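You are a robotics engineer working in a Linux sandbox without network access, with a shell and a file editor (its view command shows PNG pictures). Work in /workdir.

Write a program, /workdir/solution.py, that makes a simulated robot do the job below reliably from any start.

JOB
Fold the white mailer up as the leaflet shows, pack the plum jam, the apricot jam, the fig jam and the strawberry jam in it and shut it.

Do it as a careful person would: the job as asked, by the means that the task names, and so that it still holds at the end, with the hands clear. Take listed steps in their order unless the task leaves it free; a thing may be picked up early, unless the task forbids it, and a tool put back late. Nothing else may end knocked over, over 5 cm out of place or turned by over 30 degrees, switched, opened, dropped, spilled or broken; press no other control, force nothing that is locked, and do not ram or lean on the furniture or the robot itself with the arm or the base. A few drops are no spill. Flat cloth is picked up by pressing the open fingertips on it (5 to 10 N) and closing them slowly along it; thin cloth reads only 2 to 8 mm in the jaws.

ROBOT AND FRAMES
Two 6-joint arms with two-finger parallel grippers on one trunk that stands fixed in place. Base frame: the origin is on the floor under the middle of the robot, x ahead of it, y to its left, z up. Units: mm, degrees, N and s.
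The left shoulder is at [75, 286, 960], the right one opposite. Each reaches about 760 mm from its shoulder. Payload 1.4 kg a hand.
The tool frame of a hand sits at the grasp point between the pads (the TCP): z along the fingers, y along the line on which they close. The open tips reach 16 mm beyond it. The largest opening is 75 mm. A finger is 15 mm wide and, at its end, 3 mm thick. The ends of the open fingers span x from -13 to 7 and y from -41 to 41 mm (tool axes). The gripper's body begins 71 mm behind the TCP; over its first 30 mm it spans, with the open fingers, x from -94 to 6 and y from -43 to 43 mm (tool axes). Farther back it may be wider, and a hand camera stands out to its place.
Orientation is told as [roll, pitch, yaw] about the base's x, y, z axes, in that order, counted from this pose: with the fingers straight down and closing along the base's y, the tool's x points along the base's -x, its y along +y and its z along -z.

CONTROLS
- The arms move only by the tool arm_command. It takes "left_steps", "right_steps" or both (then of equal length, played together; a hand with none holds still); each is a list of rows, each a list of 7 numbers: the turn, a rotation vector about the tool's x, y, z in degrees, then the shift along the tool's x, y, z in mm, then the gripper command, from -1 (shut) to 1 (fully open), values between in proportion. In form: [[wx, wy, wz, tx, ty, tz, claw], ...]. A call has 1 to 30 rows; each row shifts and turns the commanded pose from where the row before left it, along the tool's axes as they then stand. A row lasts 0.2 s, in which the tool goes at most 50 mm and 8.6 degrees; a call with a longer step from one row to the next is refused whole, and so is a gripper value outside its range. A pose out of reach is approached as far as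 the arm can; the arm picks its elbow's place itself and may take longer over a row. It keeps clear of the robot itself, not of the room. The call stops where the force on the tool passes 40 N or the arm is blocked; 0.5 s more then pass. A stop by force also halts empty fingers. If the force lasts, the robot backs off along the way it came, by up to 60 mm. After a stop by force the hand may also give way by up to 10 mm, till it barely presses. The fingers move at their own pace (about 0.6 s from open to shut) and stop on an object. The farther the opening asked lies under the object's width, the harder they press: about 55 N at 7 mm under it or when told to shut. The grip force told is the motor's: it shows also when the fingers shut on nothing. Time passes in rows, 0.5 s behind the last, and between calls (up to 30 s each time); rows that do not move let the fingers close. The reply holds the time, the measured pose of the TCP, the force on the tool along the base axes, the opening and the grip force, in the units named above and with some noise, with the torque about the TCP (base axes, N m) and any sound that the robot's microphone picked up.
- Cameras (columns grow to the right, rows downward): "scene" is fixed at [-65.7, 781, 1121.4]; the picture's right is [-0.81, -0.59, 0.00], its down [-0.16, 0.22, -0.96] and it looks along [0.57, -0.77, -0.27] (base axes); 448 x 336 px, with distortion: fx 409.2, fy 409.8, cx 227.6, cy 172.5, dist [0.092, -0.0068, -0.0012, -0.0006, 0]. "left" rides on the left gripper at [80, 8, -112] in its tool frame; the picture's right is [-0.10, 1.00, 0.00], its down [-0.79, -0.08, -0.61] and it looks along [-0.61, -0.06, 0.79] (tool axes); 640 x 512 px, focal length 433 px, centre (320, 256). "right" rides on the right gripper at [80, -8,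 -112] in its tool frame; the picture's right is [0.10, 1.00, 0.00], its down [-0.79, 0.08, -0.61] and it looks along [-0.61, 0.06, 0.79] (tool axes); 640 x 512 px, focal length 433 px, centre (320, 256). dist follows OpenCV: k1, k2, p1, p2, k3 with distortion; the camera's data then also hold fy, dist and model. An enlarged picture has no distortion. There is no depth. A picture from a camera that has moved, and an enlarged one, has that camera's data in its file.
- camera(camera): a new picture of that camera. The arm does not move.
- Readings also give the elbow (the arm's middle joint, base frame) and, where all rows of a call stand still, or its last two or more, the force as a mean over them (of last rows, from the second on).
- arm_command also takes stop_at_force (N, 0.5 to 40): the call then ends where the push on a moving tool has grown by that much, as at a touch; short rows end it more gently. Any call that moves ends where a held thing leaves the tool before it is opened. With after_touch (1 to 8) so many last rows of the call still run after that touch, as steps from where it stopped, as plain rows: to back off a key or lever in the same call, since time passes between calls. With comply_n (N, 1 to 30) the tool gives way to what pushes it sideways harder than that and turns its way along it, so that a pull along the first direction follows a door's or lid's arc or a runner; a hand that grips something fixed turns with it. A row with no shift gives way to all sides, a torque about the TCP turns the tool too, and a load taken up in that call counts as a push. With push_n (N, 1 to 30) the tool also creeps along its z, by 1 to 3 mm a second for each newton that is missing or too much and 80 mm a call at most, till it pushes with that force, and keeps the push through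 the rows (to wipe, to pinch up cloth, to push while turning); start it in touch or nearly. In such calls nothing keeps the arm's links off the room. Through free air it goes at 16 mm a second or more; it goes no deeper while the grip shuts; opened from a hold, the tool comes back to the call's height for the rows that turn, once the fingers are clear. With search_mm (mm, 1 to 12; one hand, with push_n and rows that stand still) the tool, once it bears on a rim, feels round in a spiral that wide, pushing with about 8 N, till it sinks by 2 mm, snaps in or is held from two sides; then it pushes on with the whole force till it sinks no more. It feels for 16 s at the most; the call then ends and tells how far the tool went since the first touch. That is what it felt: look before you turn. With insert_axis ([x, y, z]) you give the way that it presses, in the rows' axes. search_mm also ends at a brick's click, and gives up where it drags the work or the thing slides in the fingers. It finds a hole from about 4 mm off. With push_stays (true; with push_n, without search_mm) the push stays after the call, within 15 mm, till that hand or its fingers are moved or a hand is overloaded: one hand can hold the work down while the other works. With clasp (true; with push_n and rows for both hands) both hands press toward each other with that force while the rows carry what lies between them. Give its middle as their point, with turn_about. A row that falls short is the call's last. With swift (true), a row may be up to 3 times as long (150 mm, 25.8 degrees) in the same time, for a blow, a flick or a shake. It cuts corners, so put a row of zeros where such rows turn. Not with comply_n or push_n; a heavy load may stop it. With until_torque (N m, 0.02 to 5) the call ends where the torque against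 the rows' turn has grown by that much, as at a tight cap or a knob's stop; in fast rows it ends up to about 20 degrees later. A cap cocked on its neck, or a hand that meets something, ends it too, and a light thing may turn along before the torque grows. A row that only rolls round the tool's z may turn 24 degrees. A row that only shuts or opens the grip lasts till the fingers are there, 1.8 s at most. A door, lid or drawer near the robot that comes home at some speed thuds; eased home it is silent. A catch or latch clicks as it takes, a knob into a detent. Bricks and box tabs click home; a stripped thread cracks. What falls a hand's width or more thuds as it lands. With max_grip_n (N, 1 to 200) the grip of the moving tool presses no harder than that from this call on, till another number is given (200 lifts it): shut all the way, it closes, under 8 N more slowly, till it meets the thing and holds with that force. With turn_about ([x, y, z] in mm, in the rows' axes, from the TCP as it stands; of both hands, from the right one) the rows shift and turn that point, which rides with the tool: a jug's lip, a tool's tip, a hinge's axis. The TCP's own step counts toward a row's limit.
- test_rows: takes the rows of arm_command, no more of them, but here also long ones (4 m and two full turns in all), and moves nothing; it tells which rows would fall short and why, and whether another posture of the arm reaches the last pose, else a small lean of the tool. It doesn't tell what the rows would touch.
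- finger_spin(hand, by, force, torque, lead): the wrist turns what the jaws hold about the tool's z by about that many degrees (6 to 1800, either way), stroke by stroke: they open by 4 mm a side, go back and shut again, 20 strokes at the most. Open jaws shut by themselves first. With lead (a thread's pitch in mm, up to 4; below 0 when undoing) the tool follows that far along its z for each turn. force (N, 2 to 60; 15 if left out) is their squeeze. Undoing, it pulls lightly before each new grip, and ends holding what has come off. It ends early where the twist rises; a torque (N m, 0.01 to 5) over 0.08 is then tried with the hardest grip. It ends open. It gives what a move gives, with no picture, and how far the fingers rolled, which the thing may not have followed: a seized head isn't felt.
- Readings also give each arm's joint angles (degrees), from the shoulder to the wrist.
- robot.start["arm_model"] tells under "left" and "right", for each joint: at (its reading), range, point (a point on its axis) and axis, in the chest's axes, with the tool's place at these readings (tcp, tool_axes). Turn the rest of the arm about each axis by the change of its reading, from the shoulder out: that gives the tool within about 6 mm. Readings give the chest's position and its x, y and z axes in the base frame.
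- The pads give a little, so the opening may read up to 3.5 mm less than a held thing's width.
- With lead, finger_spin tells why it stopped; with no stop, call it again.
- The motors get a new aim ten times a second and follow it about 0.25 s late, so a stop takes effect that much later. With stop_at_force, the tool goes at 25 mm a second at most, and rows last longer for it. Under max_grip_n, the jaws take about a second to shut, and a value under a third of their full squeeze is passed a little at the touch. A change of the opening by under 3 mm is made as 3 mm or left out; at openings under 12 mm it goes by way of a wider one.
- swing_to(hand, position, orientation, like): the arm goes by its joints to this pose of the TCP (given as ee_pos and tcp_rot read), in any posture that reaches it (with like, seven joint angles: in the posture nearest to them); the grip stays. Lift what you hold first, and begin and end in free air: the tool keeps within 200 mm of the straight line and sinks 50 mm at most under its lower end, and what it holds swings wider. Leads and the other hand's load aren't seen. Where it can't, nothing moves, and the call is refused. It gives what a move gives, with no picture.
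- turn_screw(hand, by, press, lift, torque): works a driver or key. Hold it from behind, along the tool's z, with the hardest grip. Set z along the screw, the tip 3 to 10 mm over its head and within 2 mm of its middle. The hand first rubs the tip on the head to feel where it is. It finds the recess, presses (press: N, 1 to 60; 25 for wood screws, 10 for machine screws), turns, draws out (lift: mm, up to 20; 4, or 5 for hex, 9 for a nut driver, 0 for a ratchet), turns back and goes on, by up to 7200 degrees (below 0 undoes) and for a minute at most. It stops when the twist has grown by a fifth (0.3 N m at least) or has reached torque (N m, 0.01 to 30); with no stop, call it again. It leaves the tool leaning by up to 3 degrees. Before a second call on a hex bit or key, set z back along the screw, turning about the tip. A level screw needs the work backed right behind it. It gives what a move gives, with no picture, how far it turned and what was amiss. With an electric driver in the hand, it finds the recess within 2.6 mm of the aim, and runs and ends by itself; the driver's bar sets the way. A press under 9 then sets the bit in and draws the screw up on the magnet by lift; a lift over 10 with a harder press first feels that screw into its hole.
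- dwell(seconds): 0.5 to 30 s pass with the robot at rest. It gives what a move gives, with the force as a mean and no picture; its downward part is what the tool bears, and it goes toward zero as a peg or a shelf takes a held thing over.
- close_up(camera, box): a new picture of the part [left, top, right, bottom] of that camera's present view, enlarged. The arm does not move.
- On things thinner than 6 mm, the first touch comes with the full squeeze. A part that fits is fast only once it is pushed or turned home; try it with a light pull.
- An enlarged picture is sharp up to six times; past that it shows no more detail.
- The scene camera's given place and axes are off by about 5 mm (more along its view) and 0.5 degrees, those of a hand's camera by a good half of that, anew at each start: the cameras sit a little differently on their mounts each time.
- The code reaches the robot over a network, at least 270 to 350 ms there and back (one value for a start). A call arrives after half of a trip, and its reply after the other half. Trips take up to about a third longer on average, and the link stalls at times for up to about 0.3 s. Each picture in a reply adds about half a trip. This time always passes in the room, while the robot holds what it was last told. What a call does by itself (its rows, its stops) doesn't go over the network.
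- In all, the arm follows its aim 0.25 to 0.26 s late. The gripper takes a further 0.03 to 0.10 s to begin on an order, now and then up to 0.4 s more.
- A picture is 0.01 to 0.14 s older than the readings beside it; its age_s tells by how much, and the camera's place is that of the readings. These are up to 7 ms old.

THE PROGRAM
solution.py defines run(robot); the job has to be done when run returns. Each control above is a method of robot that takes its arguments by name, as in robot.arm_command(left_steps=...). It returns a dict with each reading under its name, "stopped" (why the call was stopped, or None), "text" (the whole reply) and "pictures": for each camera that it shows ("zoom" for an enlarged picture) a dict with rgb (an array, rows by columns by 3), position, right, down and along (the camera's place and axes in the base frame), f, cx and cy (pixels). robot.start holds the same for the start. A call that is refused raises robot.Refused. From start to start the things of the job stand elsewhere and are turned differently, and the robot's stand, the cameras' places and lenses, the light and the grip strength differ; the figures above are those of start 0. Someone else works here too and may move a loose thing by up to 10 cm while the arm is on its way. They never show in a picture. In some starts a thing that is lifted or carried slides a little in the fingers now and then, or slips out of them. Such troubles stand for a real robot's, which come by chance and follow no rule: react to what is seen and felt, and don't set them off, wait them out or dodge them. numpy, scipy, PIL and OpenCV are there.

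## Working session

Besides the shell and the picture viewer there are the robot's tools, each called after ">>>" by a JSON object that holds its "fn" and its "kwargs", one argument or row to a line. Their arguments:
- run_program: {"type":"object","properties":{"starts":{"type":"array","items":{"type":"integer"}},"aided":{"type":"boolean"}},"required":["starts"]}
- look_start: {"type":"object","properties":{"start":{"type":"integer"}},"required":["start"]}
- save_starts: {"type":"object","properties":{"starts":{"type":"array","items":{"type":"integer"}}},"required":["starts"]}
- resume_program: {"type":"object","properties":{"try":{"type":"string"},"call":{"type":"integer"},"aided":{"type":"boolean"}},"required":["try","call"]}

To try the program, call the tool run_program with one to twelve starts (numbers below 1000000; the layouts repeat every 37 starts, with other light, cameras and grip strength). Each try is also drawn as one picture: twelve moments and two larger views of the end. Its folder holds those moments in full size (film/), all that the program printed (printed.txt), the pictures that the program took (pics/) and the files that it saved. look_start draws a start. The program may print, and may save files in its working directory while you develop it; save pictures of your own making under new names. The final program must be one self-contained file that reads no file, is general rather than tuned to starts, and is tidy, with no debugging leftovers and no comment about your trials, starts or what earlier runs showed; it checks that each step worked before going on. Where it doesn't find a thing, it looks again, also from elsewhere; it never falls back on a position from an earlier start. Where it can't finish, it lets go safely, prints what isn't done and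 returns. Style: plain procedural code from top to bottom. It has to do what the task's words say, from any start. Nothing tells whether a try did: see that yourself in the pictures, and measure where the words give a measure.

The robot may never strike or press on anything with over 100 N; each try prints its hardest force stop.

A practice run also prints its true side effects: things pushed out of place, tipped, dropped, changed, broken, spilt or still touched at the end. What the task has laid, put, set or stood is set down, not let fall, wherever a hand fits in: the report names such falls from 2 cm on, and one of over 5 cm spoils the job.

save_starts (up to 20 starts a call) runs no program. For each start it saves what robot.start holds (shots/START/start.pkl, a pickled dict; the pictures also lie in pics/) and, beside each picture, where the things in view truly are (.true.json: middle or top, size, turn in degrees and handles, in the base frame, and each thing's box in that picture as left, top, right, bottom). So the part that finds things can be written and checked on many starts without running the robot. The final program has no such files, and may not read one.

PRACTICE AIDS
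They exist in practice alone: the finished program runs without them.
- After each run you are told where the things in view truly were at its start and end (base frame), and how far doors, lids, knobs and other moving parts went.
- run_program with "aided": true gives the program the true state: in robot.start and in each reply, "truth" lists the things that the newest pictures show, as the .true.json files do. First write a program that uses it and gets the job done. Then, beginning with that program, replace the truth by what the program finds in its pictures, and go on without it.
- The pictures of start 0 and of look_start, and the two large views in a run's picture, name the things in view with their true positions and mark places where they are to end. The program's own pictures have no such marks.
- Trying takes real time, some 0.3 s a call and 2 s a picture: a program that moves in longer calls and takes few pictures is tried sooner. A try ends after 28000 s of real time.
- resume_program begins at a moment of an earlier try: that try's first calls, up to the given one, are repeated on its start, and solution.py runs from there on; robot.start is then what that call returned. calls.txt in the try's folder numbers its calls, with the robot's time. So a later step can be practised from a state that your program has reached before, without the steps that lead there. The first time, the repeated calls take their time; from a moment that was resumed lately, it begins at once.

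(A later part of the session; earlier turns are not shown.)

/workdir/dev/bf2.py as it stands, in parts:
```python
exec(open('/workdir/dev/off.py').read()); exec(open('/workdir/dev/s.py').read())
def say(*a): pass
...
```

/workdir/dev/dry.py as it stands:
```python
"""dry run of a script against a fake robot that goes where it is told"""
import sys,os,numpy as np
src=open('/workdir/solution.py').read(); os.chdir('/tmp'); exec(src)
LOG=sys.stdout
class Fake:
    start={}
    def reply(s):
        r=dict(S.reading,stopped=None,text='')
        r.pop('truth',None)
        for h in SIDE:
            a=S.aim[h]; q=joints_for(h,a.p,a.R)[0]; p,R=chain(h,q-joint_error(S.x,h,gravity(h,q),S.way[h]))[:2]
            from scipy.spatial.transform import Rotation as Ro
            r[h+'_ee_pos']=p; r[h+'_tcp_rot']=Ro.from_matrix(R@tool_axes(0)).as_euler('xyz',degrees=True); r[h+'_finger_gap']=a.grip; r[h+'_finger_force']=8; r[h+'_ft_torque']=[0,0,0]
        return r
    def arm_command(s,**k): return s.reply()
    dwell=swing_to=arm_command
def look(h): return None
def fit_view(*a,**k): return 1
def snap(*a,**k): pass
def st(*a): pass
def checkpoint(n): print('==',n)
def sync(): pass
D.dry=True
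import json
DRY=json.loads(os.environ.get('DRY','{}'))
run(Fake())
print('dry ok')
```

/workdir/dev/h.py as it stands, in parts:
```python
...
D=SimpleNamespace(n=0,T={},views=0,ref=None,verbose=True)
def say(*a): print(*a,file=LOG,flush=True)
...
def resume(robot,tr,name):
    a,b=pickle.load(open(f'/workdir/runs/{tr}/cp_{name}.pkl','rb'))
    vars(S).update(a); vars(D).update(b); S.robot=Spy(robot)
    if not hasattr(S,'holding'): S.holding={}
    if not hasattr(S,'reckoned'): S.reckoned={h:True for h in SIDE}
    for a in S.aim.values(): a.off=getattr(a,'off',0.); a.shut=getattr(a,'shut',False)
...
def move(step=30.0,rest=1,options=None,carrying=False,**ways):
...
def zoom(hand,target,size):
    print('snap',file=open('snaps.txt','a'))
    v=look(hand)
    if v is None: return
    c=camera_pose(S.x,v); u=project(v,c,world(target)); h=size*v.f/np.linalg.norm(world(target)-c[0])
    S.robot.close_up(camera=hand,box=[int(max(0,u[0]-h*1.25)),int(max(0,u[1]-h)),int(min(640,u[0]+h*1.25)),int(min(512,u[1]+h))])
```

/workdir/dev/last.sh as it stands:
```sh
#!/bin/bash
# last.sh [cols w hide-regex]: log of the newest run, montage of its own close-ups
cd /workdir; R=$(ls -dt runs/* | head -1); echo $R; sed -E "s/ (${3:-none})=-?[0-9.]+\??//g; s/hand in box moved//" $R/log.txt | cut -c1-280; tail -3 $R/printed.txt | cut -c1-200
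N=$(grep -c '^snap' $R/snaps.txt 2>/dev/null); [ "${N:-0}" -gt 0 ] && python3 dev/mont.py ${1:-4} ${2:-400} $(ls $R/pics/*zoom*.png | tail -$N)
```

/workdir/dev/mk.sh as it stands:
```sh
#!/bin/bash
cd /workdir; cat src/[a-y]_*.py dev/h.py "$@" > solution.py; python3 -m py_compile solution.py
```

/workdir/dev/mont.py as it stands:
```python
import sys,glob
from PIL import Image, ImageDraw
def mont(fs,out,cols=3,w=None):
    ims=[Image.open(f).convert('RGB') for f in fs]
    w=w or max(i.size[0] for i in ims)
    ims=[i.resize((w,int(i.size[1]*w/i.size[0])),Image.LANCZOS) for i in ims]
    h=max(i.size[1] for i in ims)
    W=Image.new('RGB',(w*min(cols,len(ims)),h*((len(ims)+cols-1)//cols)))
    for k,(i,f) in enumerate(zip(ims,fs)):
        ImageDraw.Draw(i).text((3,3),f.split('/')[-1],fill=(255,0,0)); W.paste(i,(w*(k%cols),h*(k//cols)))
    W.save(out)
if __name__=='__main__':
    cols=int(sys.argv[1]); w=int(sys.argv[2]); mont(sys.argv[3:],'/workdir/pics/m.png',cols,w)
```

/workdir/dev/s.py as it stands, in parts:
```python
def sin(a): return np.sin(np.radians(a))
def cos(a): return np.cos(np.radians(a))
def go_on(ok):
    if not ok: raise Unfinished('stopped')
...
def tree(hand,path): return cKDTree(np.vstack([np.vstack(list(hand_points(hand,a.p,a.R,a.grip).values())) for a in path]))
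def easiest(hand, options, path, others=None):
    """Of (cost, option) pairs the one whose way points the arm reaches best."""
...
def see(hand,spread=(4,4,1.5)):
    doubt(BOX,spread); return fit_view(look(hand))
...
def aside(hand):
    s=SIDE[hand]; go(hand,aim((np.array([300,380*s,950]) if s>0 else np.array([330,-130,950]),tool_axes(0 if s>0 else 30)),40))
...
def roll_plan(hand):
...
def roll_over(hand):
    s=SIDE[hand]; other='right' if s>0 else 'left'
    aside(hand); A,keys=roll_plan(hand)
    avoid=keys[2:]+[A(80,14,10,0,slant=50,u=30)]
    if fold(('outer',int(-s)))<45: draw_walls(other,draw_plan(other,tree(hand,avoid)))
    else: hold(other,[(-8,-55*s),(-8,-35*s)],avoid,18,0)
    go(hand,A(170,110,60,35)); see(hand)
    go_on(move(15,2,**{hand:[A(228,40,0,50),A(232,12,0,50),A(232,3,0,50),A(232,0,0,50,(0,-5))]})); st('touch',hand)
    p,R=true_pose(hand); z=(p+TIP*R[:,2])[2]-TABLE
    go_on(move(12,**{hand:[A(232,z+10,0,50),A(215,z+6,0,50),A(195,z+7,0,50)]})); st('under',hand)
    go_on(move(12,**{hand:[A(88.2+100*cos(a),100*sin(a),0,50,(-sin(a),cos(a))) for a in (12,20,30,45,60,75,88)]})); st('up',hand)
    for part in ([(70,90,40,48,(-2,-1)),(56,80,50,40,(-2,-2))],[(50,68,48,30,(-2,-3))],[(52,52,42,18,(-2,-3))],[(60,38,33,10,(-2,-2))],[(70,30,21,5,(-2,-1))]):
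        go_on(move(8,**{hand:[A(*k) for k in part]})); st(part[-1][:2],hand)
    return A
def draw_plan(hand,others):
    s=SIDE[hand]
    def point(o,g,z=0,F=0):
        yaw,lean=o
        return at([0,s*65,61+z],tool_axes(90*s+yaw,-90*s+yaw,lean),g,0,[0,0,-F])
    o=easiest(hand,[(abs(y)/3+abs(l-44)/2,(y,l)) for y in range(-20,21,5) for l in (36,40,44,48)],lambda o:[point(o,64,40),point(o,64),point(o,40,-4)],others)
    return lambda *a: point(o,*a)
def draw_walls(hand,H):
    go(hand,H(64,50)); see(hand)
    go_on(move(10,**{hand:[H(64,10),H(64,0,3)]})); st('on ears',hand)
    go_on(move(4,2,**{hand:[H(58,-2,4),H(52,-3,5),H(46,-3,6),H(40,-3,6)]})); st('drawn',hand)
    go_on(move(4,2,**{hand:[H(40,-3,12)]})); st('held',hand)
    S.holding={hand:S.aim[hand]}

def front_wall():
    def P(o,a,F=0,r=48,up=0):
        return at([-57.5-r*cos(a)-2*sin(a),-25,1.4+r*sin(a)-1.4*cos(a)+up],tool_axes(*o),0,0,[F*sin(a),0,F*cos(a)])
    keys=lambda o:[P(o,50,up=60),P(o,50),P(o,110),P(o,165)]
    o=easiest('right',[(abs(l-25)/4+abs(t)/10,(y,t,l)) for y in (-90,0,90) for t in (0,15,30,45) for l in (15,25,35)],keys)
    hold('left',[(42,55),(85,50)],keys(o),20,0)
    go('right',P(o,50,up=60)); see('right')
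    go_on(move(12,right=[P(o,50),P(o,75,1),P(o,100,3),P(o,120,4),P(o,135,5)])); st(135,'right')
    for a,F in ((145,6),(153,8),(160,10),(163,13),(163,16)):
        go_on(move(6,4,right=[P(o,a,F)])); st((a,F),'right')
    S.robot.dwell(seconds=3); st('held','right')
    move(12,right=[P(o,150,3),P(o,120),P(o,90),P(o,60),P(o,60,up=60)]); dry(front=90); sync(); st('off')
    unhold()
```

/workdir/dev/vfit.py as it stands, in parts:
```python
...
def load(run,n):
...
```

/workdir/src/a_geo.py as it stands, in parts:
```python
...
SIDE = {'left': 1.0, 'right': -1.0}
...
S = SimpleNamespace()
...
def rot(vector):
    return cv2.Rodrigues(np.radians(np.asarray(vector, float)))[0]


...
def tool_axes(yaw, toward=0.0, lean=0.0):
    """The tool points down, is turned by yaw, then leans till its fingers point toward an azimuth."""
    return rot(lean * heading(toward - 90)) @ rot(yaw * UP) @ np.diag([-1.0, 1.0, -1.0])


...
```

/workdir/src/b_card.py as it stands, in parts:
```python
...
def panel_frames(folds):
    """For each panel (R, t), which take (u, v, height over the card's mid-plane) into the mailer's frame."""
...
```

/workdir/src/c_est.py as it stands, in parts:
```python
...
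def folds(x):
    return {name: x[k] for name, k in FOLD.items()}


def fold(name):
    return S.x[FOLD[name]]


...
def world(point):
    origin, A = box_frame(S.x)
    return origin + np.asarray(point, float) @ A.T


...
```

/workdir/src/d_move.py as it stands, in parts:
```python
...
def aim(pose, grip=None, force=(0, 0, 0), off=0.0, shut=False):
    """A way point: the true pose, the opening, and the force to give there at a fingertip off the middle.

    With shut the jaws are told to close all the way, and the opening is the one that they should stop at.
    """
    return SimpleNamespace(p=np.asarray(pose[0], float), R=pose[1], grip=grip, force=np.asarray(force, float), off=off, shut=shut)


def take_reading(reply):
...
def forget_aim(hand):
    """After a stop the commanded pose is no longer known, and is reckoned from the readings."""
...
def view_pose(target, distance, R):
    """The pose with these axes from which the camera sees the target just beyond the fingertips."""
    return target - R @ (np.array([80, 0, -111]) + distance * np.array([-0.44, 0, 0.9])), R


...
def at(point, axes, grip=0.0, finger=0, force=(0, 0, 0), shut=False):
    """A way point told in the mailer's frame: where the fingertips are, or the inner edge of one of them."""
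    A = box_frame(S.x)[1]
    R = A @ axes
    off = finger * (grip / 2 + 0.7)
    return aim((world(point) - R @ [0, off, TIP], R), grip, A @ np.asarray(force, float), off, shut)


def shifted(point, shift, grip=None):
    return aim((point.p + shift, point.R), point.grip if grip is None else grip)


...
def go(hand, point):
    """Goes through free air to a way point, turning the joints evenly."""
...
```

View /workdir/pics/m.png

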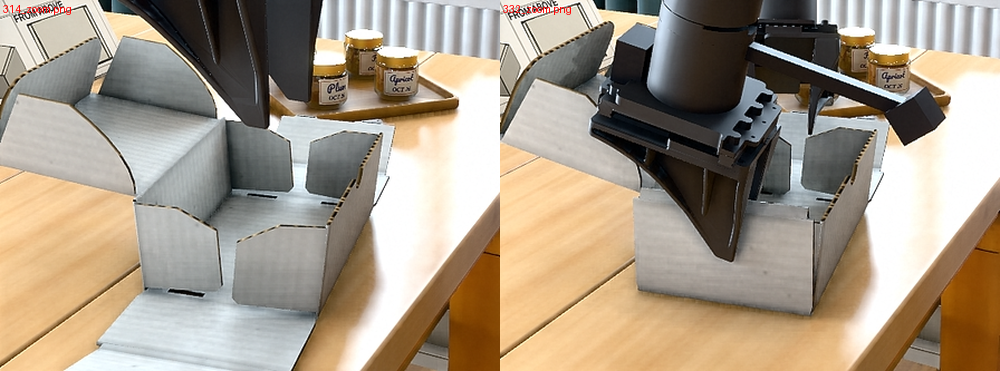

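```bash
cd /workdir; for r in 050 051 052 053 054; do echo == $r; sed -E "s/ (iR|wL|wR|tuck|lid|feR|beR|feL|beL)=-?[0-9.]+\??//g; s/ e \[[^]]*\]//; s/ B\[.*//" runs/${r}_start35/log.txt | grep -v -E 'near|easiest|fit' | cut -c1-150; done
```

```text
== 050
241 hold r [-12.2 -73.5  -3. ] F [-0.1  0.8 20.1] g 0.0 34 front=83 back=81 iL=17?
244 touch l [  0.2 232.7  -0.8] F [-0.4 -0.8  4.2] g 0.0 36 front=83 back=81 iL=17
245 under l [ -0.2 196.2   4.4] F [ 1.5  1.5 -1.6] g 0.0 37 front=83 back=81 iL=22
246 up l [-3.  91.1 98.3] F [ 0.5  1.7 -0.6] g 0.0 37 front=83? oL=74 back=81 tL=7 iL=34
247 (56, 80) l [-4.  71.4 65.8] F [-0.1  2.2  1.9] g 50.1 0 front=83? oL=91 back=81 tL=14 iL=52
248 (50, 68) l [-4.2 68.1 55.3] F [0.6 0.8 1.1] g 47.0 0 front=83? oL=92 back=81 tL=16 iL=77
249 (52, 52) l [-2.2 68.3 45.9] F [ 2.  -0.6  1.3] g 41.2 0 front=83? oL=89 back=81 tL=14 iL=104
250 (60, 38) l [-0.5 71.4 35.4] F [-0.8 -0.3  2.6] g 33.6 1 front=83? oL=89 back=81 tL=11 iL=127
   !! 251 stopped in row 3 (left hand): the held thing left the tool; the commanded pose is now the measured one
252 (70, 30) l [ 0.3 75.4 30.3] F [-0.2  0.8  2.9] g 21.0 2 front=83? oL=90 back=81 tL=34 iL=124
== checkpoint pre call 252
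253 dwell l [ 0.3 75.4 30.3] F [-0.2  0.8  2.9] g 21.0 2 front=83? oL=90 back=81 tL=34 iL=124
   !! 254 stopped in row 4 (left hand): the held thing left the tool; the commanded pose is now the measured one
255 16 l [ 1.4 78.5 23.8] F [-2.4  0.   3.2] g 16.2 3 front=83? oL=90 back=81 tL=47 iL=122
   !! 256 stopped in row 3 (left hand): the held thing left the tool; the commanded pose is now the measured one
257 12.5 l [ 1.2 79.6 23.1] F [-0.6  0.1  2. ] g 11.5 7 front=83? oL=90 back=81 tL=54 iL=122
   !! 258 stopped in row 3 (left hand): the held thing left the tool; the commanded pose is now the measured one
   !! 259 stopped in row 3 (left hand): the held thing left the tool; the commanded pose is now the measured one
260 9.5 l [ 1.6 81.1 21.8] F [ 0.1 -0.2 -1.5] g 9.5 8 front=83? oL=90 back=81 tL=58 iL=121
261 dwell l [ 1.6 81.1 21.8] F [ 0.1 -0.2 -1.5] g 9.5 8 front=83? oL=90 back=82 tL=59 iL=120
262 slant l [24.6 81.2 21. ] F [-1.  -1.6  1. ] g 11.5 2 front=83? oL=90 back=82 tL=55 iL=121
== checkpoint slant call 263
264 (18, 0) l [33.3 81.6 21.4] F [-7.5 -0.3 14. ] g 11.2 1 front=83? oL=90 back=82 tL=63 iL=115
265 (14, 3) l [34.2 81.5 20.1] F [-13.8   1.6  26.8] g 11.2 1 front=83? oL=90 back=82 tL=68 iL=110
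266 (12, 10) l [31.6 82.5 16. ] F [-7.8  1.1 27.8] g 11.2 2 front=83? oL=90 back=83 tL=69 iL=109
267 (12, 18) l [27.8 83.5 12.7] F [-7.   0.8 35.6] g 11.2 1 front=83? oL=90 back=83 tL=69 iL=109
   !! 268 stopped in row 2 (left hand): the force on the tool passed its limit at 43 N (the readings are from after the stop); the commanded pose is n
UNFINISHED stopped
== 051
264 (20, 0) l [29.4 81.9 20.6] F [-7.5  0.4 13. ] g 10.9 1 front=83? oL=90 back=82 tL=59 iL=119
265 (16, 6) l [29.4 82.2 18. ] F [-11.9   1.6  27.1] g 10.6 1 front=83? oL=90 back=82 tL=65 iL=113
266 ('shut', 10) l [30.1 82.1 18.7] F [-13.9   2.   26.6] g 9.0 17 front=83? oL=90 back=82 tL=68 iL=112
267 ('shut', 20) l [30.3 81.9 19.1] F [-10.    1.6  24. ] g 9.0 18 front=83? oL=90 back=82 tL=69 iL=111
268 ('shut', 40) l [30.6 82.4 19.2] F [-9.6  1.9 21.1] g 8.7 37 front=83? oL=90 back=83 tL=69 iL=111
270 off front=83? oL=51 back=82 tL=40 iL=72
== 052
264 (18, 0) l [32.7 81.5 20.9] F [-9.3  0.9 16.4] g 11.5 1 front=82 oL=90 back=82 tL=62 iL=115
265 (14, 3) l [34.5 81.6 20.6] F [-14.9   1.6  27.3] g 11.5 1 front=82 oL=90 back=82 tL=68 iL=110
266 (12, 10) l [31.4 81.9 16.2] F [-7.2  0.3 26.2] g 11.5 1 front=83 oL=90 back=83 tL=69 iL=108
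267 ('shut', 3) l [31.4 81.5 15.9] F [-9.4  4.5 27.8] g 10.4 17 front=83 oL=90 back=83 tL=69 iL=109
268 ('shut', 6) l [31.2 81.9 15. ] F [-12.4   2.8  28.8] g 10.4 6 front=83 oL=90 back=83 tL=69 iL=109
269 ('shut', 10) l [31.3 82.2 15. ] F [-10.9   2.4  29.9] g 10.4 10 front=83 oL=90 back=83 tL=69 iL=110
270 ('shut', 20) l [31.3 82.  15. ] F [-7.5  3.4 27.2] g 9.8 19 front=83 oL=90 back=83 tL=69 iL=110
272 off front=83 oL=51 back=82 tL=40 iL=72
== 053
264 (18, 0) l [32.3 81.3 21.3] F [-8.4  1.  15.5] g 11.5 1 front=82 oL=90 back=82 tL=60 iL=117
265 (14, 3) l [34.6 81.4 21.1] F [-13.3   1.3  26.7] g 11.5 1 front=82 oL=90 back=82 tL=66 iL=111
33.936817714778954
268 view l [36.5 79.7 21.9] F [-5.6 -0.2 16.1] g 11.8 2 front=83 oL=90 back=83 tL=69 iL=109
273 ('shut', 20) l [37.5 80.8 22. ] F [-3.7  0.7 10.7] g 8.7 30 front=83 oL=90 back=83 tL=70 iL=110
8.776673617356366
== 054
264 (68, 22, 22, 0, 0) l [28.3 76.8 21.5] F [-4.   0.7  5.7] g 21.6 0 front=81.6 oL=89.8 back=81.6 tL=51.2 iL=115.7
265 (68, 18, 22, 0, 0) l [32.  76.8 20.5] F [-8.3  1.6 13.7] g 21.6 1 front=81.6 oL=89.2 back=81.6 tL=67.3 iL=99.2
266 (68, 14, 22, 0, 3) l [34.7 77.2 20.4] F [-12.8   1.3  25.7] g 21.6 1 front=81.9 oL=89.3 back=81.9 tL=72.1 iL=94.6
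267 (68, 14, 22, 0, 8) l [33.7 77.2 19.1] F [-10.2   1.5  26.1] g 21.6 1 front=82.2 oL=89.3 back=82.1 tL=74.5 iL=92.4
268 (68, 14, 22, -6, 8) l [32.5 77.4 17.9] F [-4.8  2.8 20.8] g 23.0 7 front=82.5 oL=90.7 back=82.4 tL=74.4 iL=94.9
269 (68, 14, 22, -12, 8) l [31.9 79.  18.3] F [ 0.7  4.  14.3] g 23.2 11 front=82.6 oL=90.6 back=82.5 tL=70.3 iL=102.6
   !! 270 stopped in row 4 (left hand): the held thing left the tool; the commanded pose is now the measured one
271 (68, 14, 22, 6, 8) l [35.2 75.9 20.2] F [-4.6 -3.1 19.2] g 21.3 0 front=82.7 oL=88.9 back=82.6 tL=76.3 iL=88.9
272 (68, 22, 22, 0, 0) l [30.6 75.3 23.8] F [ 0.7 -0.2 -0.8] g 21.8 1 front=82.7 oL=89.0 back=82.6 tL=65.4 iL=100.0
273 (72, 22, 18, 0, 0) l [43.8 77.7 21.1] F [ 0.  -1.   0.9] g 19.0 0 front=82.7 oL=89.6 back=82.4 tL=61.6 iL=109.6
274 (72, 14, 18, 0, 3) l [48.4 77.9 18.9] F [-14.5   1.3  25.3] g 19.3 1 front=82.7 oL=89.2 back=82.5 tL=74.8 iL=96.7
275 (72, 14, 18, 0, 8) l [47.9 78.3 18.2] F [-10.8  -0.9  26.8] g 19.0 0 front=82.7 oL=89.2 back=82.5 tL=74.9 iL=96.6
```

```bash
cd /workdir; python3 - <<'EOF'
s=open('dev/s.py').read()
i=s.index('def draw_plan'); j=s.index('def front_wall')
s=s[:i]+'''def take_ear(hand,k,others,stay):
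    s=SIDE[hand]; wall='back' if k>0 else 'front'; name=(wall+' ear',int(s))
    def point(o,g,z=0,F=0,lean=0,shut=False):
        return at([k*(25+38*sin(lean)),s*(84.8+32*cos(fold(name))*(not shut)),36+z],rot([0,-o[1],0])@tool_axes(o[0]),g,0,[0,0,-F],shut)
    o=easiest(hand,[(abs(sl-10)/5,(y,sl)) for y in (0,180) for sl in range(-10,31,5)],lambda o:[point(o,40,50),point(o,40)],others)
    lean=90-fold(wall)
    go(hand,point(o,40,60,0,lean)); see(hand)
    go_on(move(15,**{hand:[point(o,40,0,0,lean)]}))
    go_on(move(15,4,dict(max_grip_n=30),**{hand:[point(o,2,0,0,lean,True)]})); st('ear',hand)
    go_on(move(4,2,**{hand:[point(o,2,-2,8,-2,True)]})); st('upright',hand)
    if stay:
        go_on(move(4,2,**{hand:[point(o,2,-2,14,-2,True)]})); S.holding={hand:S.aim[hand]}
    else: move(12,dict(),dict(max_grip_n=200),**{hand:[point(o,20,-1,2,-2),point(o,20,-1,0,-2),point(o,30,50)]}) if 0 else move(12,1,dict(max_grip_n=200),**{hand:[point(o,20,-1,2,-2),point(o,20,-1,0,-2),point(o,30,50)]})
    st('left',hand)
'''+s[j:]
s=s.replace("if fold(('outer',int(-s)))<45: draw_walls(other,draw_plan(other,tree(hand,avoid)))","if fold(('outer',int(-s)))<45:\n        for k in (-1,1): take_ear(other,k,tree(hand,avoid) if k>0 else None,k>0)")
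open('dev/s.py','w').write(s)
EOF
cat > dev/e8.py <<'EOF'
def run(robot):
    resume(robot,'058_start35','ears'); sync(); hand='left'
    try:
        D.dec=1; A=roll_over('left'); checkpoint('rolled')
        for k in ((75,24,16),(78,22,12.5)):
            go_on(move(4,2,left=[A(*k,0)])); st(k,hand)
        go_on(move(4,4,dict(max_grip_n=8),left=[A(80,22,9,0,shut=True)])); st('pinch',hand); snap(100); checkpoint('pinched')
    except Unfinished as e: say('UNFINISHED',e)
EOF
dev/mk.sh dev/s.py dev/e8.py;  python3 dev/dry.py 2>&1 | tail -40 | cut -c1-200
```

```text
   easiest (1, 15, 0) margin 37 room 11
   easiest (0, 20) margin 15 room 99
   easiest (0, 30) margin 15 room 24
== rolled
== pinched
dry ok
```

>>> {"fn": "resume_program", "kwargs": {
  "try": "058_start35",
  "call": 256,
  "aided": true
}}

```text
start 35: the program ran to its end; ended at 843 s after 30 calls; force stops 0; side effects: jam box right back ear is still touched; jam box left side is still touched; jam box left inner is still touched; picture: runs/059_start35/film.png
truly, at the start (base frame, mm): white mailer middle [388.0, 149.0, 771.0], turned -86.0 degrees; plum jam middle [497.0, -108.0, 799.0], turned -120.0 degrees; white mailer inside top [392.0, 149.0, 773.0], turned -86.0 degrees; apricot jam middle [443.0, -167.0, 799.0], turned -144.0 degrees; fig jam middle [502.0, -221.0, 799.0], turned -120.0 degrees; strawberry jam middle [556.0, -162.0, 799.0], turned -144.0 degrees; white mailer front wall middle [300.0, 142.0, 771.0], turned to 0.0 degrees (shut 90.0, open 0.0); white mailer right front ear middle [309.0, 32.0, 771.0], turned to -0.0 degrees (shut 90.0, open 0.0); white mailer right inner wall middle [402.0, -40.0, 771.0], turned to 0.0 degrees (shut 90.0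, open 0.0); white mailer right wall top middle [400.0, -6.0, 771.0], turned to 0.0 degrees (shut 90.0, open 0.0); white mailer right outer wall middle [397.0, 29.0, 771.0], turned to -0.0 degrees (shut 90.0, open 0.0); jam tray middle [499.0, -164.0, 776.0], turned -132.0 degrees; white mailer left front ear middle [293.0, 252.0, 771.0], turned to -0.0 degrees (shut 90.0, open 0.0); white mailer left outer wall middle [379.0, 268.0, 771.0], turned to -0.0 degrees (shut 90.0, open 0.0); white mailer back wall middle [477.0, 155.0, 771.0], turned to -0.0 degrees (shut 90.0, open 0.0); white mailer right back ear middle [484.0, 45.0, 771.0], turned to 0.0 degrees (shut 90.0, open 0.0)
truly, at the end (base frame, mm): white mailer middle [396.0, 189.0, 772.0], turned -75.0 degrees; plum jam middle [497.0, -108.0, 799.0], turned -120.0 degrees; white mailer inside top [400.0, 190.0, 773.0], turned -75.0 degrees; apricot jam middle [443.0, -167.0, 799.0], turned -144.0 degrees; fig jam middle [502.0, -221.0, 799.0], turned -120.0 degrees; white mailer left inner wall middle [375.0, 267.0, 807.0], turned to 121.5 degrees (shut 90.0, open 0.0); white mailer left outer wall middle [373.0, 274.0, 803.0], turned to 90.4 degrees (shut 90.0, open 0.0); white mailer left back ear middle [406.0, 279.0, 802.0], turned to 90.0 degrees (shut 90.0, open 0.0); white mailer right back ear middle [450.0, 117.0, 802.0], turned to 94.0 degrees (shut 90.0, open 0.0); white mailer left wall top middle [374.0, 271.0, 837.0], turned to 55.8 degrees (shut 90.0, open 0.0); white mailer left front ear middle [341.0, 262.0, 804.0], turned to 90.0 degrees (shut 90.0, open 0.0); white mailer right front ear middle [385.0, 97.0, 804.0], turned to 88.2 degrees (shut 90.0, open 0.0); white mailer right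 outer wall middle [427.0, 73.0, 772.0], turned to 0.7 degrees (shut 90.0, open 0.0); white mailer right wall top middle [437.0, 39.0, 772.0], turned to 0.0 degrees (shut 90.0, open 0.0); white mailer back wall middle [453.0, 204.0, 803.0], turned to 88.2 degrees (shut 90.0, open 0.0); white mailer right lid wing middle [524.0, 144.0, 867.0], turned to 91.3 degrees (shut 90.0, open 0.0)
truly, parts that move: white mailer front wall turns from 90 (shut) to 0 (open) degrees: 0 at the start, 0 to 92.4 on the way, 84.8 at the end; white mailer right front ear turns from 90 (shut) to 0 (open) degrees: -0 at the start, -39.3 to 168.1 on the way, 88.2 at the end; white mailer right inner wall turns from 90 (shut) to 0 (open) degrees: 0 at the start, 0 to 21 on the way, 20.9 at the end; white mailer right wall top turns from 90 (shut) to 0 (open) degrees: 0 at the start, 0 to 0 on the way, 0 at the end; white mailer right outer wall turns from 90 (shut) to 0 (open) degrees: -0 at the start, -0 to 1.1 on the way, 0.7 at the end; white mailer left front ear turns from 90 (shut) to 0 (open) degrees: -0 at the start, -39.2 to 166.7 on the way, 90 at the end; white mailer left outer wall turns from 90 (shut) to 0 (open) degrees: -0 at the start, -0 to 90.4 on the way, 90.4 at the end; white mailer back wall turns from 90 (shut) to 0 (open) degrees: -0 at the start, -0 to 92.7 on the way, 88.2 at the end
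```

```bash
cd /workdir; dev/last.sh 2 500 'iR|wL|wR|tuck|lid' | grep -v -E 'near|easiest| (45|90|behind) ' | sed -E 's/ e \[[^]]*\]//'
```

```text
runs/059_start35
259 fit r 0.88  [ 3.5 -0.6  0.7] box [400.3 201.2  11.4] true [401. 195.  11.]
261 ear r [-29.7 -84.8  34.8] F [2.1 1.  2. ] g 2.2 42 front=84.0 feR=90.5 feL=76.1 back=85.5 beR=92.6 beL=91.0? iL=17.2? B[401. 194.  11.]
262 upright r [-27.7 -84.9  32.6] F [ 1.2  2.9 11.4] g 2.2 31 front=84.8 feR=90.0 feL=76.1 back=85.4 beR=92.6 beL=91.0? iL=17.2? B[403. 195.  11.]
263 left r [-25.7 -82.3  86.3] F [3.9 2.7 0.1] g 30.8 0 front=84.8 feR=88.2 feL=76.1 back=85.4 beR=92.6 beL=91.0? iL=17.2? B[402. 195.  11.]
265 fit r 0.65  [-1.5  0.  -0.8] box [401.7 201.   11.2] true [402. 195.  11.]
267 ear r [ 29.6 -84.   35. ] F [-0.5 -0.2  0.8] g 2.2 50 front=84.8 feR=88.2 feL=76.1? back=85.4 beR=90.5 beL=91.0 iL=17.2? B[403. 195.  11.]
268 upright r [ 27.1 -83.4  32.6] F [1.8 1.8 8.5] g 2.5 31 front=84.8 feR=88.2 feL=76.1? back=86.4 beR=90.2 beL=91.0 iL=17.2? B[403. 195.  11.]
269 left r [ 25.3 -85.4  29.8] F [-1.8 -1.5 10.1] g 2.5 31 front=84.8 feR=88.2 feL=76.1? back=87.4 beR=90.0 beL=91.0 iL=17.2? B[403. 195.  11.]
271 fit l 0.33  [ 1.9 -5.2  0.9] box [399.2 204.3  11.2] true [403. 195.  11.]
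272 touch l [  0.8 232.8  -0.6] F [-2.2 -0.7  5.8] g 0.0 39 front=84.8 feR=88.2 feL=76.1? back=87.4 beR=89.8 beL=91.0? iL=17.2 B[403. 195.  11.]
273 under l [ -2.4 195.8   5.2] F [-0.4  1.4 -1.2] g 0.0 39 front=84.8? feR=88.2 feL=76.1? back=87.5 beR=89.9 beL=91.0? iL=22.5 B[403. 195.  11.]
274 up l [-0.7 92.2 98.5] F [1.1 2.1 0.8] g 0.0 39 front=84.8? feR=88.2 feL=85.5 oL=67.2 back=87.7 beR=96.6 tL=8.3 beL=91.0 iL=36.8 B[395. 186.  18.]
275 (56, 80) l [-3.7 70.6 66.6] F [1.6 1.1 2.5] g 50.1 1 front=84.8? feR=88.2 feL=90.1 oL=90.4 back=87.7 beR=97.9 tL=12.9 beL=91.0 iL=47.0 B[393. 184.  19.]
276 (50, 68) l [-2.7 67.1 57. ] F [-1.   0.5  2.2] g 47.0 1 front=84.8? feR=88.2 feL=90.3 oL=90.4 back=87.7 beR=97.9 tL=24.0 beL=91.0 iL=65.8 B[393. 184.  19.]
277 (52, 52) l [-2.5 66.1 47.1] F [-2.4  0.1  2.1] g 41.7 0 front=84.8? feR=88.2 feL=90.3 oL=88.9 back=87.8 beR=97.9 tL=24.6 beL=91.0 iL=92.7 B[393. 184.  19.]
278 (60, 38) l [-2.1 67.8 36.6] F [-2.7 -0.3  3.7] g 33.6 0 front=84.8? feR=88.2 feL=89.0 oL=86.8 back=87.9 beR=97.8 tL=22.2 beL=91.0 iL=116.3 B[394. 184.  19.]
   !! 279 stopped in row 3 (left hand): the held thing left the tool; the commanded pose is now the measured one
280 (70, 30) l [-1.6 71.2 31. ] F [-0.2 -0.3  4.6] g 21.0 3 front=84.8? feR=88.2 feL=89.9 oL=90.4 back=87.6 beR=97.2 tL=25.5 beL=90.1 iL=133.1 B[393. 185.  18.]
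== checkpoint rolled call 280
   !! 281 stopped in row 5 (left hand): the held thing left the tool; the commanded pose is now the measured one
282 (75, 24, 16) l [ 1.  75.2 25. ] F [ 1.3 -1.4  3.3] g 16.0 3 front=84.8? feR=88.2 feL=89.9 oL=90.4 back=88.0 beR=96.2 tL=44.8 beL=90.0 iL=125.5 B[394. 186.  17.]
   !! 283 stopped in row 3 (left hand): the held thing left the tool; the commanded pose is now the measured one
284 (78, 22, 12.5) l [ 4.7 79.4 22.5] F [ 0.8 -2.  -0.2] g 12.9 1 front=84.8? feR=88.2 feL=89.9 oL=90.4 back=88.1 beR=94.0 tL=52.6 beL=90.0 iL=122.1 B[396. 189.  15.]
285 pinch l [ 5.  79.5 22.1] F [-0.7 -2.   0.6] g 10.9 6 front=84.8? feR=88.2 feL=90.0 oL=90.4 back=88.2 beR=94.0 tL=55.4 beL=90.0 iL=121.8 B[396. 189.  15.]
== checkpoint pinched call 286
```

```bash
cd /workdir; cat > dev/e8.py <<'EOF'
def run(robot):
    resume(robot,'059_start35','pinched'); sync(); hand='left'; A,_=roll_plan(hand)
    try:
        W=lambda z,g,F=0,shut=False,sl=50,u=30: A(82-g/2+2,z,g,0,(0,-F),slant=sl,u=u,shut=shut)
        go_on(move(6,2,dict(max_grip_n=200),left=[W(24,13,sl=15,u=0),W(24,13)])); st('slant',hand)
        for z,F in ((20,0),(16,3),(14,8)):
            go_on(move(4,3,left=[W(z,12,F)])); st((z,F),hand)
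        go_on(move(4,4,dict(max_grip_n=8),left=[W(14,9,8,True)])); st('pinch',hand); snap(100)
        move(10,1,dict(max_grip_n=200),left=[W(22,10),W(26,30),W(26,30),A(70,100,30,0,slant=30,u=0)]); st('off'); snap(100)
    except Unfinished as e: say('UNFINISHED',e)
EOF
dev/mk.sh dev/s.py dev/e8.py;  python3 dev/dry.py 2>&1 | tail -40 | cut -c1-200
```

```text
   easiest (1, 15, 0) margin 37 room 11
dry ok
```

>>> {"fn": "resume_program", "kwargs": {
  "try": "059_start35",
  "call": 286,
  "aided": true
}}

```text
start 35: the program ran to its end; ended at 860 s after 8 calls; force stops 0; side effects: jam box right back ear is still touched; picture: runs/060_start35/film.png
truly, at the start (base frame, mm): white mailer middle [388.0, 149.0, 771.0], turned -86.0 degrees; plum jam middle [497.0, -108.0, 799.0], turned -120.0 degrees; white mailer inside top [392.0, 149.0, 773.0], turned -86.0 degrees; apricot jam middle [443.0, -167.0, 799.0], turned -144.0 degrees; fig jam middle [502.0, -221.0, 799.0], turned -120.0 degrees; strawberry jam middle [556.0, -162.0, 799.0], turned -144.0 degrees; white mailer front wall middle [300.0, 142.0, 771.0], turned to 0.0 degrees (shut 90.0, open 0.0); white mailer right front ear middle [309.0, 32.0, 771.0], turned to -0.0 degrees (shut 90.0, open 0.0); white mailer right inner wall middle [402.0, -40.0, 771.0], turned to 0.0 degrees (shut 90.0, open 0.0); white mailer right wall top middle [400.0, -6.0, 771.0], turned to 0.0 degrees (shut 90.0, open 0.0); white mailer right outer wall middle [397.0, 29.0, 771.0], turned to -0.0 degrees (shut 90.0, open 0.0); jam tray middle [499.0, -164.0, 776.0], turned -132.0 degrees; white mailer left front ear middle [293.0, 252.0, 771.0], turned to -0.0 degrees (shut 90.0, open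 0.0); white mailer left outer wall middle [379.0, 268.0, 771.0], turned to -0.0 degrees (shut 90.0, open 0.0); white mailer back wall middle [477.0, 155.0, 771.0], turned to -0.0 degrees (shut 90.0, open 0.0); white mailer right back ear middle [484.0, 45.0, 771.0], turned to 0.0 degrees (shut 90.0, open 0.0)
truly, at the end (base frame, mm): white mailer middle [400.0, 191.0, 772.0], turned -77.0 degrees; plum jam middle [497.0, -108.0, 799.0], turned -120.0 degrees; white mailer inside top [404.0, 192.0, 773.0], turned -77.0 degrees; apricot jam middle [443.0, -167.0, 799.0], turned -144.0 degrees; fig jam middle [502.0, -221.0, 799.0], turned -120.0 degrees; white mailer right back ear middle [450.0, 116.0, 802.0], turned to 91.8 degrees (shut 90.0, open 0.0); white mailer right front ear middle [385.0, 100.0, 804.0], turned to 88.2 degrees (shut 90.0, open 0.0); white mailer left inner wall middle [379.0, 285.0, 835.0], turned to 75.5 degrees (shut 90.0, open 0.0); white mailer right outer wall middle [426.0, 74.0, 772.0], turned to 0.7 degrees (shut 90.0, open 0.0); white mailer left wall top middle [373.0, 315.0, 825.0], turned to 39.0 degrees (shut 90.0, open 0.0); white mailer right wall top middle [434.0, 40.0, 772.0], turned to 0.0 degrees (shut 90.0, open 0.0); white mailer left front ear middle [348.0, 267.0, 804.0], turned to 89.0 degrees (shut 90.0, open 0.0); white mailer back wall middle [456.0, 203.0, 803.0], turned to 90.3 degrees (shut 90.0, open 0.0); white mailer left outer wall middle [377.0, 296.0, 797.0], turned to 51.9 degrees (shut 90.0, open 0.0); white mailer left back ear middle [413.0, 281.0, 802.0], turned to 89.3 degrees (shut 90.0, open 0.0); white mailer right lid wing middle [522.0, 140.0, 868.0], turned to 91.3 degrees (shut 90.0, open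 0.0)
truly, parts that move: white mailer front wall turns from 90 (shut) to 0 (open) degrees: 0 at the start, 0 to 84.8 on the way, 84.8 at the end; white mailer right front ear turns from 90 (shut) to 0 (open) degrees: -0 at the start, -0 to 92.6 on the way, 88.2 at the end; white mailer right inner wall turns from 90 (shut) to 0 (open) degrees: 0 at the start, 0 to 20.9 on the way, 20.9 at the end; white mailer right wall top turns from 90 (shut) to 0 (open) degrees: 0 at the start, 0 to 0 on the way, 0 at the end; white mailer right outer wall turns from 90 (shut) to 0 (open) degrees: -0 at the start, -0 to 1.1 on the way, 0.7 at the end; white mailer left front ear turns from 90 (shut) to 0 (open) degrees: -0 at the start, -0 to 90.7 on the way, 89 at the end; white mailer left outer wall turns from 90 (shut) to 0 (open) degrees: -0 at the start, -0 to 90.4 on the way, 51.9 at the end; white mailer back wall turns from 90 (shut) to 0 (open) degrees: -0 at the start, -0 to 90.3 on the way, 90.3 at the end
```

```bash
cd /workdir; dev/last.sh 2 500 'iR|wL|wR|tuck|lid|feR|beR' | grep -v -E 'near|easiest| (45|90|behind) ' | sed -E 's/ e \[[^]]*\]//'
```

```text
runs/060_start35
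287 slant l [25.8 85.5 20.3] F [-0.4  0.1  1.5] g 11.8 3 front=84.8? feL=90.0 oL=90.4 back=89.2 tL=55.0 beL=90.0 iL=121.4 B[401. 194.  11.]
288 (20, 0) l [29.1 85.7 19.9] F [-5.3  1.4 10.3] g 11.5 2 front=84.8? feL=90.0 oL=90.3 back=89.3 tL=67.1 beL=90.0 iL=111.3 B[402. 194.  10.]
289 (16, 3) l [31.8 86.6 19.7] F [-15.6   5.1  26.8] g 11.8 4 front=84.8? feL=90.1 oL=90.4 back=89.5 tL=68.7 beL=90.0 iL=110.0 B[403. 194.  10.]
290 (14, 8) l [30.1 87.7 16.1] F [-14.6   3.8  30.7] g 12.0 4 front=84.8? feL=90.1 oL=90.4 back=89.5 tL=68.7 beL=90.0 iL=110.0 B[403. 194.  10.]
291 pinch l [30.4 87.1 16. ] F [-11.4   4.5  27.8] g 10.6 9 front=84.8? feL=90.7 oL=90.4 back=89.6 tL=68.6 beL=90.7 iL=110.2 B[404. 194.  10.]
293 off front=84.8? feL=89.0 oL=51.9 back=90.3 tL=39.0 beL=89.3 iL=75.5 B[400. 191.  13.]
```

```bash
cd /workdir; cat > dev/e8.py <<'EOF'
def run(robot):
    resume(robot,'059_start35','pinched'); S.reading=robot.start; take_reading(robot.start); S.holding={}
    for h in SIDE: forget_aim(h)
    sync(); hand='left'
    R,t=panel_frames(folds(S.x))[('inner',1)]; T=t+R@[-30,218,0]; say(T)
    a=S.aim['right']; move(15,1,dict(max_grip_n=200),right=[shifted(a,[0,0,0],30),shifted(a,[0,0,0],30),shifted(a,[0,0,70],30)]); aside('right')
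    for yaw,tw,lean,dist in ((20,20,30,170),(90,90,10,175)):
        go(hand,aim(view_pose(world(T),dist,tool_axes(yaw,tw,lean)),75)); zoom(hand,T,22)
    T=[-30,-81,3]; go(hand,aim(view_pose(world(T),220,tool_axes(0,0,0)),75)); zoom(hand,T,22)
    zoom(hand,[-30,-218,20],22)
EOF
dev/mk.sh dev/s.py dev/e8.py
```

```text
(no output)
```

>>> {"fn": "resume_program", "kwargs": {
  "try": "060_start35",
  "call": 294,
  "aided": true
}}

```text
start 35: the program ran to its end; ended at 882 s after 15 calls; force stops 0; side effects: none; picture: runs/061_start35/film.png
truly, at the start (base frame, mm): white mailer middle [388.0, 149.0, 771.0], turned -86.0 degrees; plum jam middle [497.0, -108.0, 799.0], turned -120.0 degrees; white mailer inside top [392.0, 149.0, 773.0], turned -86.0 degrees; apricot jam middle [443.0, -167.0, 799.0], turned -144.0 degrees; fig jam middle [502.0, -221.0, 799.0], turned -120.0 degrees; strawberry jam middle [556.0, -162.0, 799.0], turned -144.0 degrees; white mailer front wall middle [300.0, 142.0, 771.0], turned to 0.0 degrees (shut 90.0, open 0.0); white mailer right front ear middle [309.0, 32.0, 771.0], turned to -0.0 degrees (shut 90.0, open 0.0); white mailer right inner wall middle [402.0, -40.0, 771.0], turned to 0.0 degrees (shut 90.0, open 0.0); white mailer right wall top middle [400.0, -6.0, 771.0], turned to 0.0 degrees (shut 90.0, open 0.0); white mailer right outer wall middle [397.0, 29.0, 771.0], turned to -0.0 degrees (shut 90.0, open 0.0); jam tray middle [499.0, -164.0, 776.0], turned -132.0 degrees; white mailer left front ear middle [293.0, 252.0, 771.0], turned to -0.0 degrees (shut 90.0, open 0.0); white mailer left outer wall middle [379.0, 268.0, 771.0], turned to -0.0 degrees (shut 90.0, open 0.0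); white mailer back wall middle [477.0, 155.0, 771.0], turned to -0.0 degrees (shut 90.0, open 0.0); white mailer right back ear middle [484.0, 45.0, 771.0], turned to 0.0 degrees (shut 90.0, open 0.0)
truly, at the end (base frame, mm): white mailer middle [400.0, 191.0, 771.0], turned -77.0 degrees; plum jam middle [497.0, -108.0, 799.0], turned -120.0 degrees; white mailer inside top [404.0, 192.0, 773.0], turned -77.0 degrees; apricot jam middle [443.0, -167.0, 799.0], turned -144.0 degrees; fig jam middle [502.0, -221.0, 799.0], turned -120.0 degrees; strawberry jam middle [556.0, -162.0, 799.0], turned -144.0 degrees; white mailer right front ear middle [385.0, 100.0, 804.0], turned to 88.2 degrees (shut 90.0, open 0.0); white mailer front wall middle [342.0, 178.0, 803.0], turned to 85.2 degrees (shut 90.0, open 0.0); white mailer right back ear middle [450.0, 116.0, 802.0], turned to 91.8 degrees (shut 90.0, open 0.0); white mailer right outer wall middle [426.0, 74.0, 772.0], turned to 0.7 degrees (shut 90.0, open 0.0); white mailer right wall top middle [434.0, 40.0, 772.0], turned to 0.0 degrees (shut 90.0, open 0.0); white mailer back wall middle [457.0, 203.0, 803.0], turned to 89.6 degrees (shut 90.0, open 0.0); white mailer right inner wall middle [441.0, 8.0, 784.0], turned to 20.9 degrees (shut 90.0, open 0.0); white mailer right lid wing middle [523.0, 140.0, 868.0], turned to 91.3 degrees (shut 90.0, open 0.0); white mailer left front ear middle [348.0, 267.0, 804.0], turned to 89.0 degrees (shut 90.0, open 0.0); white mailer left inner wall middle [379.0, 285.0, 835.0], turned to 75.4 degrees (shut 90.0, open 0.0)
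truly, parts that move: white mailer front wall turns from 90 (shut) to 0 (open) degrees: 0 at the start, 0 to 85.2 on the way, 85.2 at the end; white mailer right front ear turns from 90 (shut) to 0 (open) degrees: -0 at the start, -0 to 88.2 on the way, 88.2 at the end; white mailer right inner wall turns from 90 (shut) to 0 (open) degrees: 0 at the start, 0 to 20.9 on the way, 20.9 at the end; white mailer right wall top turns from 90 (shut) to 0 (open) degrees: 0 at the start, 0 to 0 on the way, 0 at the end; white mailer right outer wall turns from 90 (shut) to 0 (open) degrees: -0 at the start, -0 to 0.7 on the way, 0.7 at the end; white mailer left front ear turns from 90 (shut) to 0 (open) degrees: -0 at the start, -0 to 90.7 on the way, 89 at the end; white mailer left outer wall turns from 90 (shut) to 0 (open) degrees: -0 at the start, -0 to 90.4 on the way, 51.8 at the end; white mailer back wall turns from 90 (shut) to 0 (open) degrees: -0 at the start, -0 to 90.3 on the way, 89.6 at the end
```

```bash
cd /workdir; dev/last.sh 2 600 'iR|wL|wR|tuck|lid|feR|beR' | head
```

```text
runs/061_start35
[-30.   68.7  71.9]
```

View /workdir/pics/m.png

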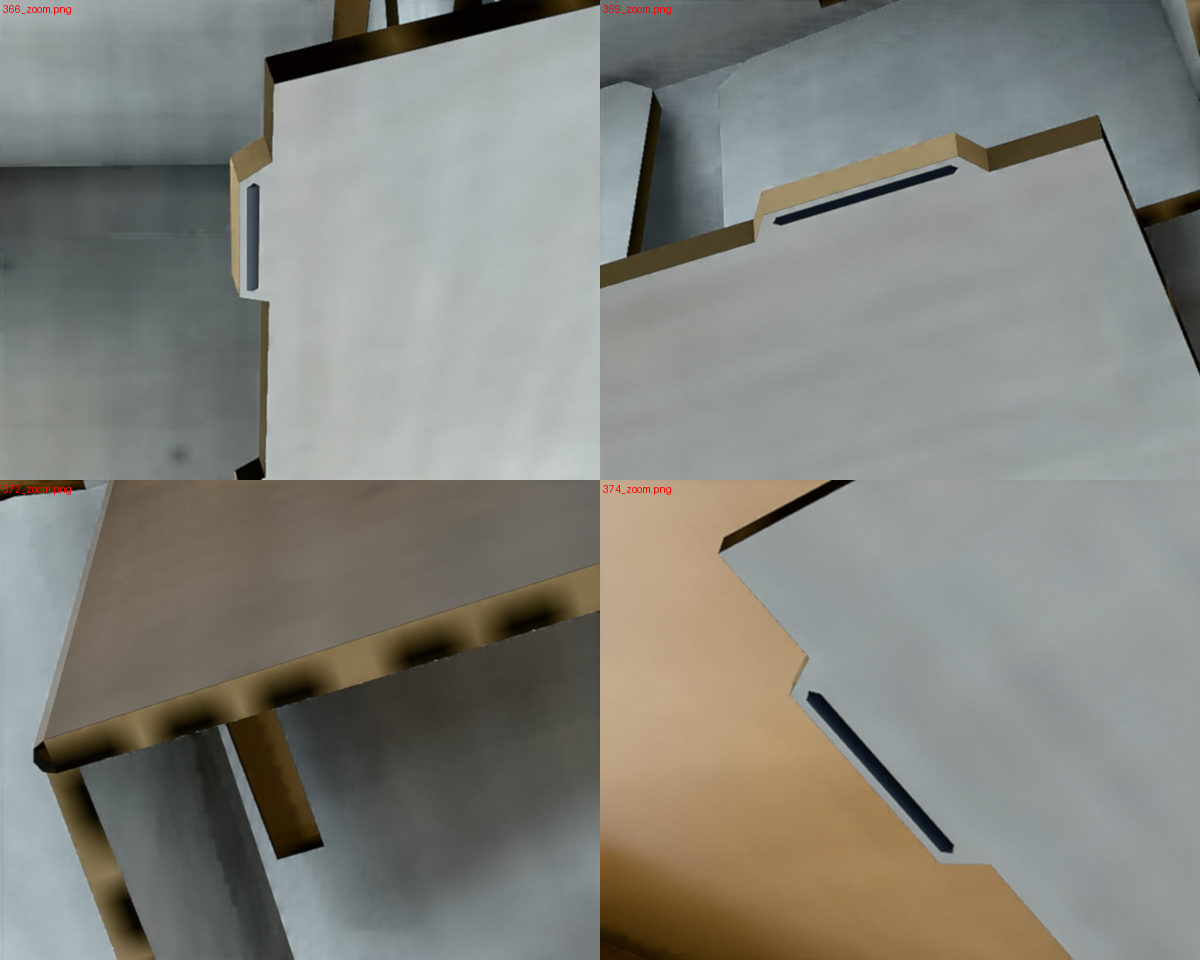

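```bash
cd /workdir; cat dev/vfit.py; ls runs/014_start35/*.pkl; python3 - <<'EOF'
import pickle,glob
f=sorted(glob.glob('/workdir/runs/061_start35/v*.pkl'))[-1]
import numpy as np
from types import SimpleNamespace
d=pickle.load(open(f,'rb'))
for k,t in d[5].items():
    if k in('white mailer','white mailer inside','white mailer left inner wall','white mailer left wall top','plum jam','jam tray'): print(t)
print(list(d[5]))
EOF
```

```text
"""overlay of the model's edges on a saved view: vfit.py run call [call...]"""
import sys,pickle,glob
exec(''.join(open(f).read() for f in sorted(glob.glob('/workdir/src/[a-y]_*.py'))))
def load(run,n):
    d,x,P,tb,tf,T=pickle.load(open(f'/workdir/runs/{run}/v{int(n):03d}.pkl','rb'))
    S.x,S.P=x.copy(),P.copy(); v=SimpleNamespace(**d)
    logs=np.log(cv2.GaussianBlur(v.rgb.astype(np.float32),(0,0),0.7)+12); v.bright=logs.mean(axis=2); v.warm=logs[...,0]-logs[...,2]
    v.clear=np.ones(v.bright.shape,np.float32); v.clear[385:]=0
    for s in (1,-1):
        finger=project(v,camera_mount(S.x,v.hand),(FINGER+[0,v.gap/2,0])*[1,s,1])
        for k in range(0,len(FINGER)-4,4): cv2.fillConvexPoly(v.clear,cv2.convexHull(np.int32(finger[k:k+8])),0)
    v.clear=cv2.erode(v.clear,np.ones((15,15)),borderValue=0)
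    return v,tb,tf,T
def draw(v,col=(255,0,0),im=None):
    im=v.rgb.copy() if im is None else im
    cam,poses=camera_pose(S.x,v),panel_poses(S.x); pn=EDGES[:,0].astype(int)
    for p in project(v,cam,on_panels(poses,pn,np.c_[EDGES[:,1:3],np.zeros(len(EDGES))])):
        if np.abs(p).max()<2000: cv2.circle(im,(int(round(p[0])),int(round(p[1]))),1,col,-1)
    return im
if __name__=='__main__':
    ims=[]
    for n in sys.argv[2:]:
        v,tb,tf,T=load(sys.argv[1],n); r=fit_view(v); print(n,r,S.x[BOX],tb); ims.append(draw(v)[:420])
    cv2.imwrite('/workdir/pics/v.png',np.hstack(ims)[...,::-1])
runs/014_start35/cp_cal.pkl
runs/014_start35/v003.pkl
runs/014_start35/v005.pkl
runs/014_start35/v007.pkl
runs/014_start35/v009.pkl
runs/014_start35/v011.pkl
runs/014_start35/v013.pkl
runs/014_start35/v015.pkl
runs/014_start35/v017.pkl
runs/014_start35/v019.pkl
runs/014_start35/v023.pkl
runs/014_start35/v025.pkl
runs/014_start35/v027.pkl
runs/014_start35/v029.pkl
runs/014_start35/v031.pkl
runs/014_start35/v033.pkl
{'name': 'white mailer', 'centre': [400.0, 191.0, 771.0], 'size': [176.0, 115.0, 3.0], 'yaw': -77.0, 'tilt': 0, 'foot_top_z': [770.0, 773.0]}
{'name': 'plum jam', 'centre': [497.0, -108.0, 799.0], 'size': [45.0, 44.0, 46.0], 'yaw': -120.0, 'tilt': 0, 'foot_top_z': [776.0, 822.0]}
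{'name': 'white mailer inside', 'top': [404.0, 192.0, 773.0], 'size': [132.0, 88.0], 'yaw': -77.0}
{'name': 'jam tray', 'centre': [499.0, -164.0, 776.0], 'size': [180.0, 180.0, 12.0], 'yaw': -132.0, 'tilt': 0, 'foot_top_z': [770.0, 782.0]}
{'name': 'white mailer left wall top', 'centre': [372.0, 315.0, 825.0], 'moves': 'turns', 'axis': [0.98, 0.22, 0.0], 'pivot': [372.0, 315.0, 821.0], 'now': 39.0, 'shut_open': [90.0, 0.0]}
{'name': 'white mailer left inner wall', 'centre': [379.0, 285.0, 835.0], 'handles': [[384.0, 263.0, 841.0]], 'moves': 'turns', 'axis': [0.98, 0.22, 0.0], 'pivot': [372.0, 315.0, 828.0], 'now': 75.4, 'shut_open': [90.0, 0.0]}
['white mailer', 'plum jam', 'white mailer inside', 'apricot jam', 'fig jam', 'strawberry jam', 'white mailer front wall', 'white mailer right front ear', 'white mailer right inner wall', 'white mailer right wall top', 'white mailer right outer wall', 'jam tray', 'white mailer left front ear', 'white mailer left outer wall', 'white mailer back wall', 'white mailer right back ear', 'white mailer left wall top', 'white mailer left back ear', 'white mailer left inner wall', 'white mailer left lid wing', 'white mailer lid', 'white mailer right lid wing', 'white mailer tuck flap']
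```

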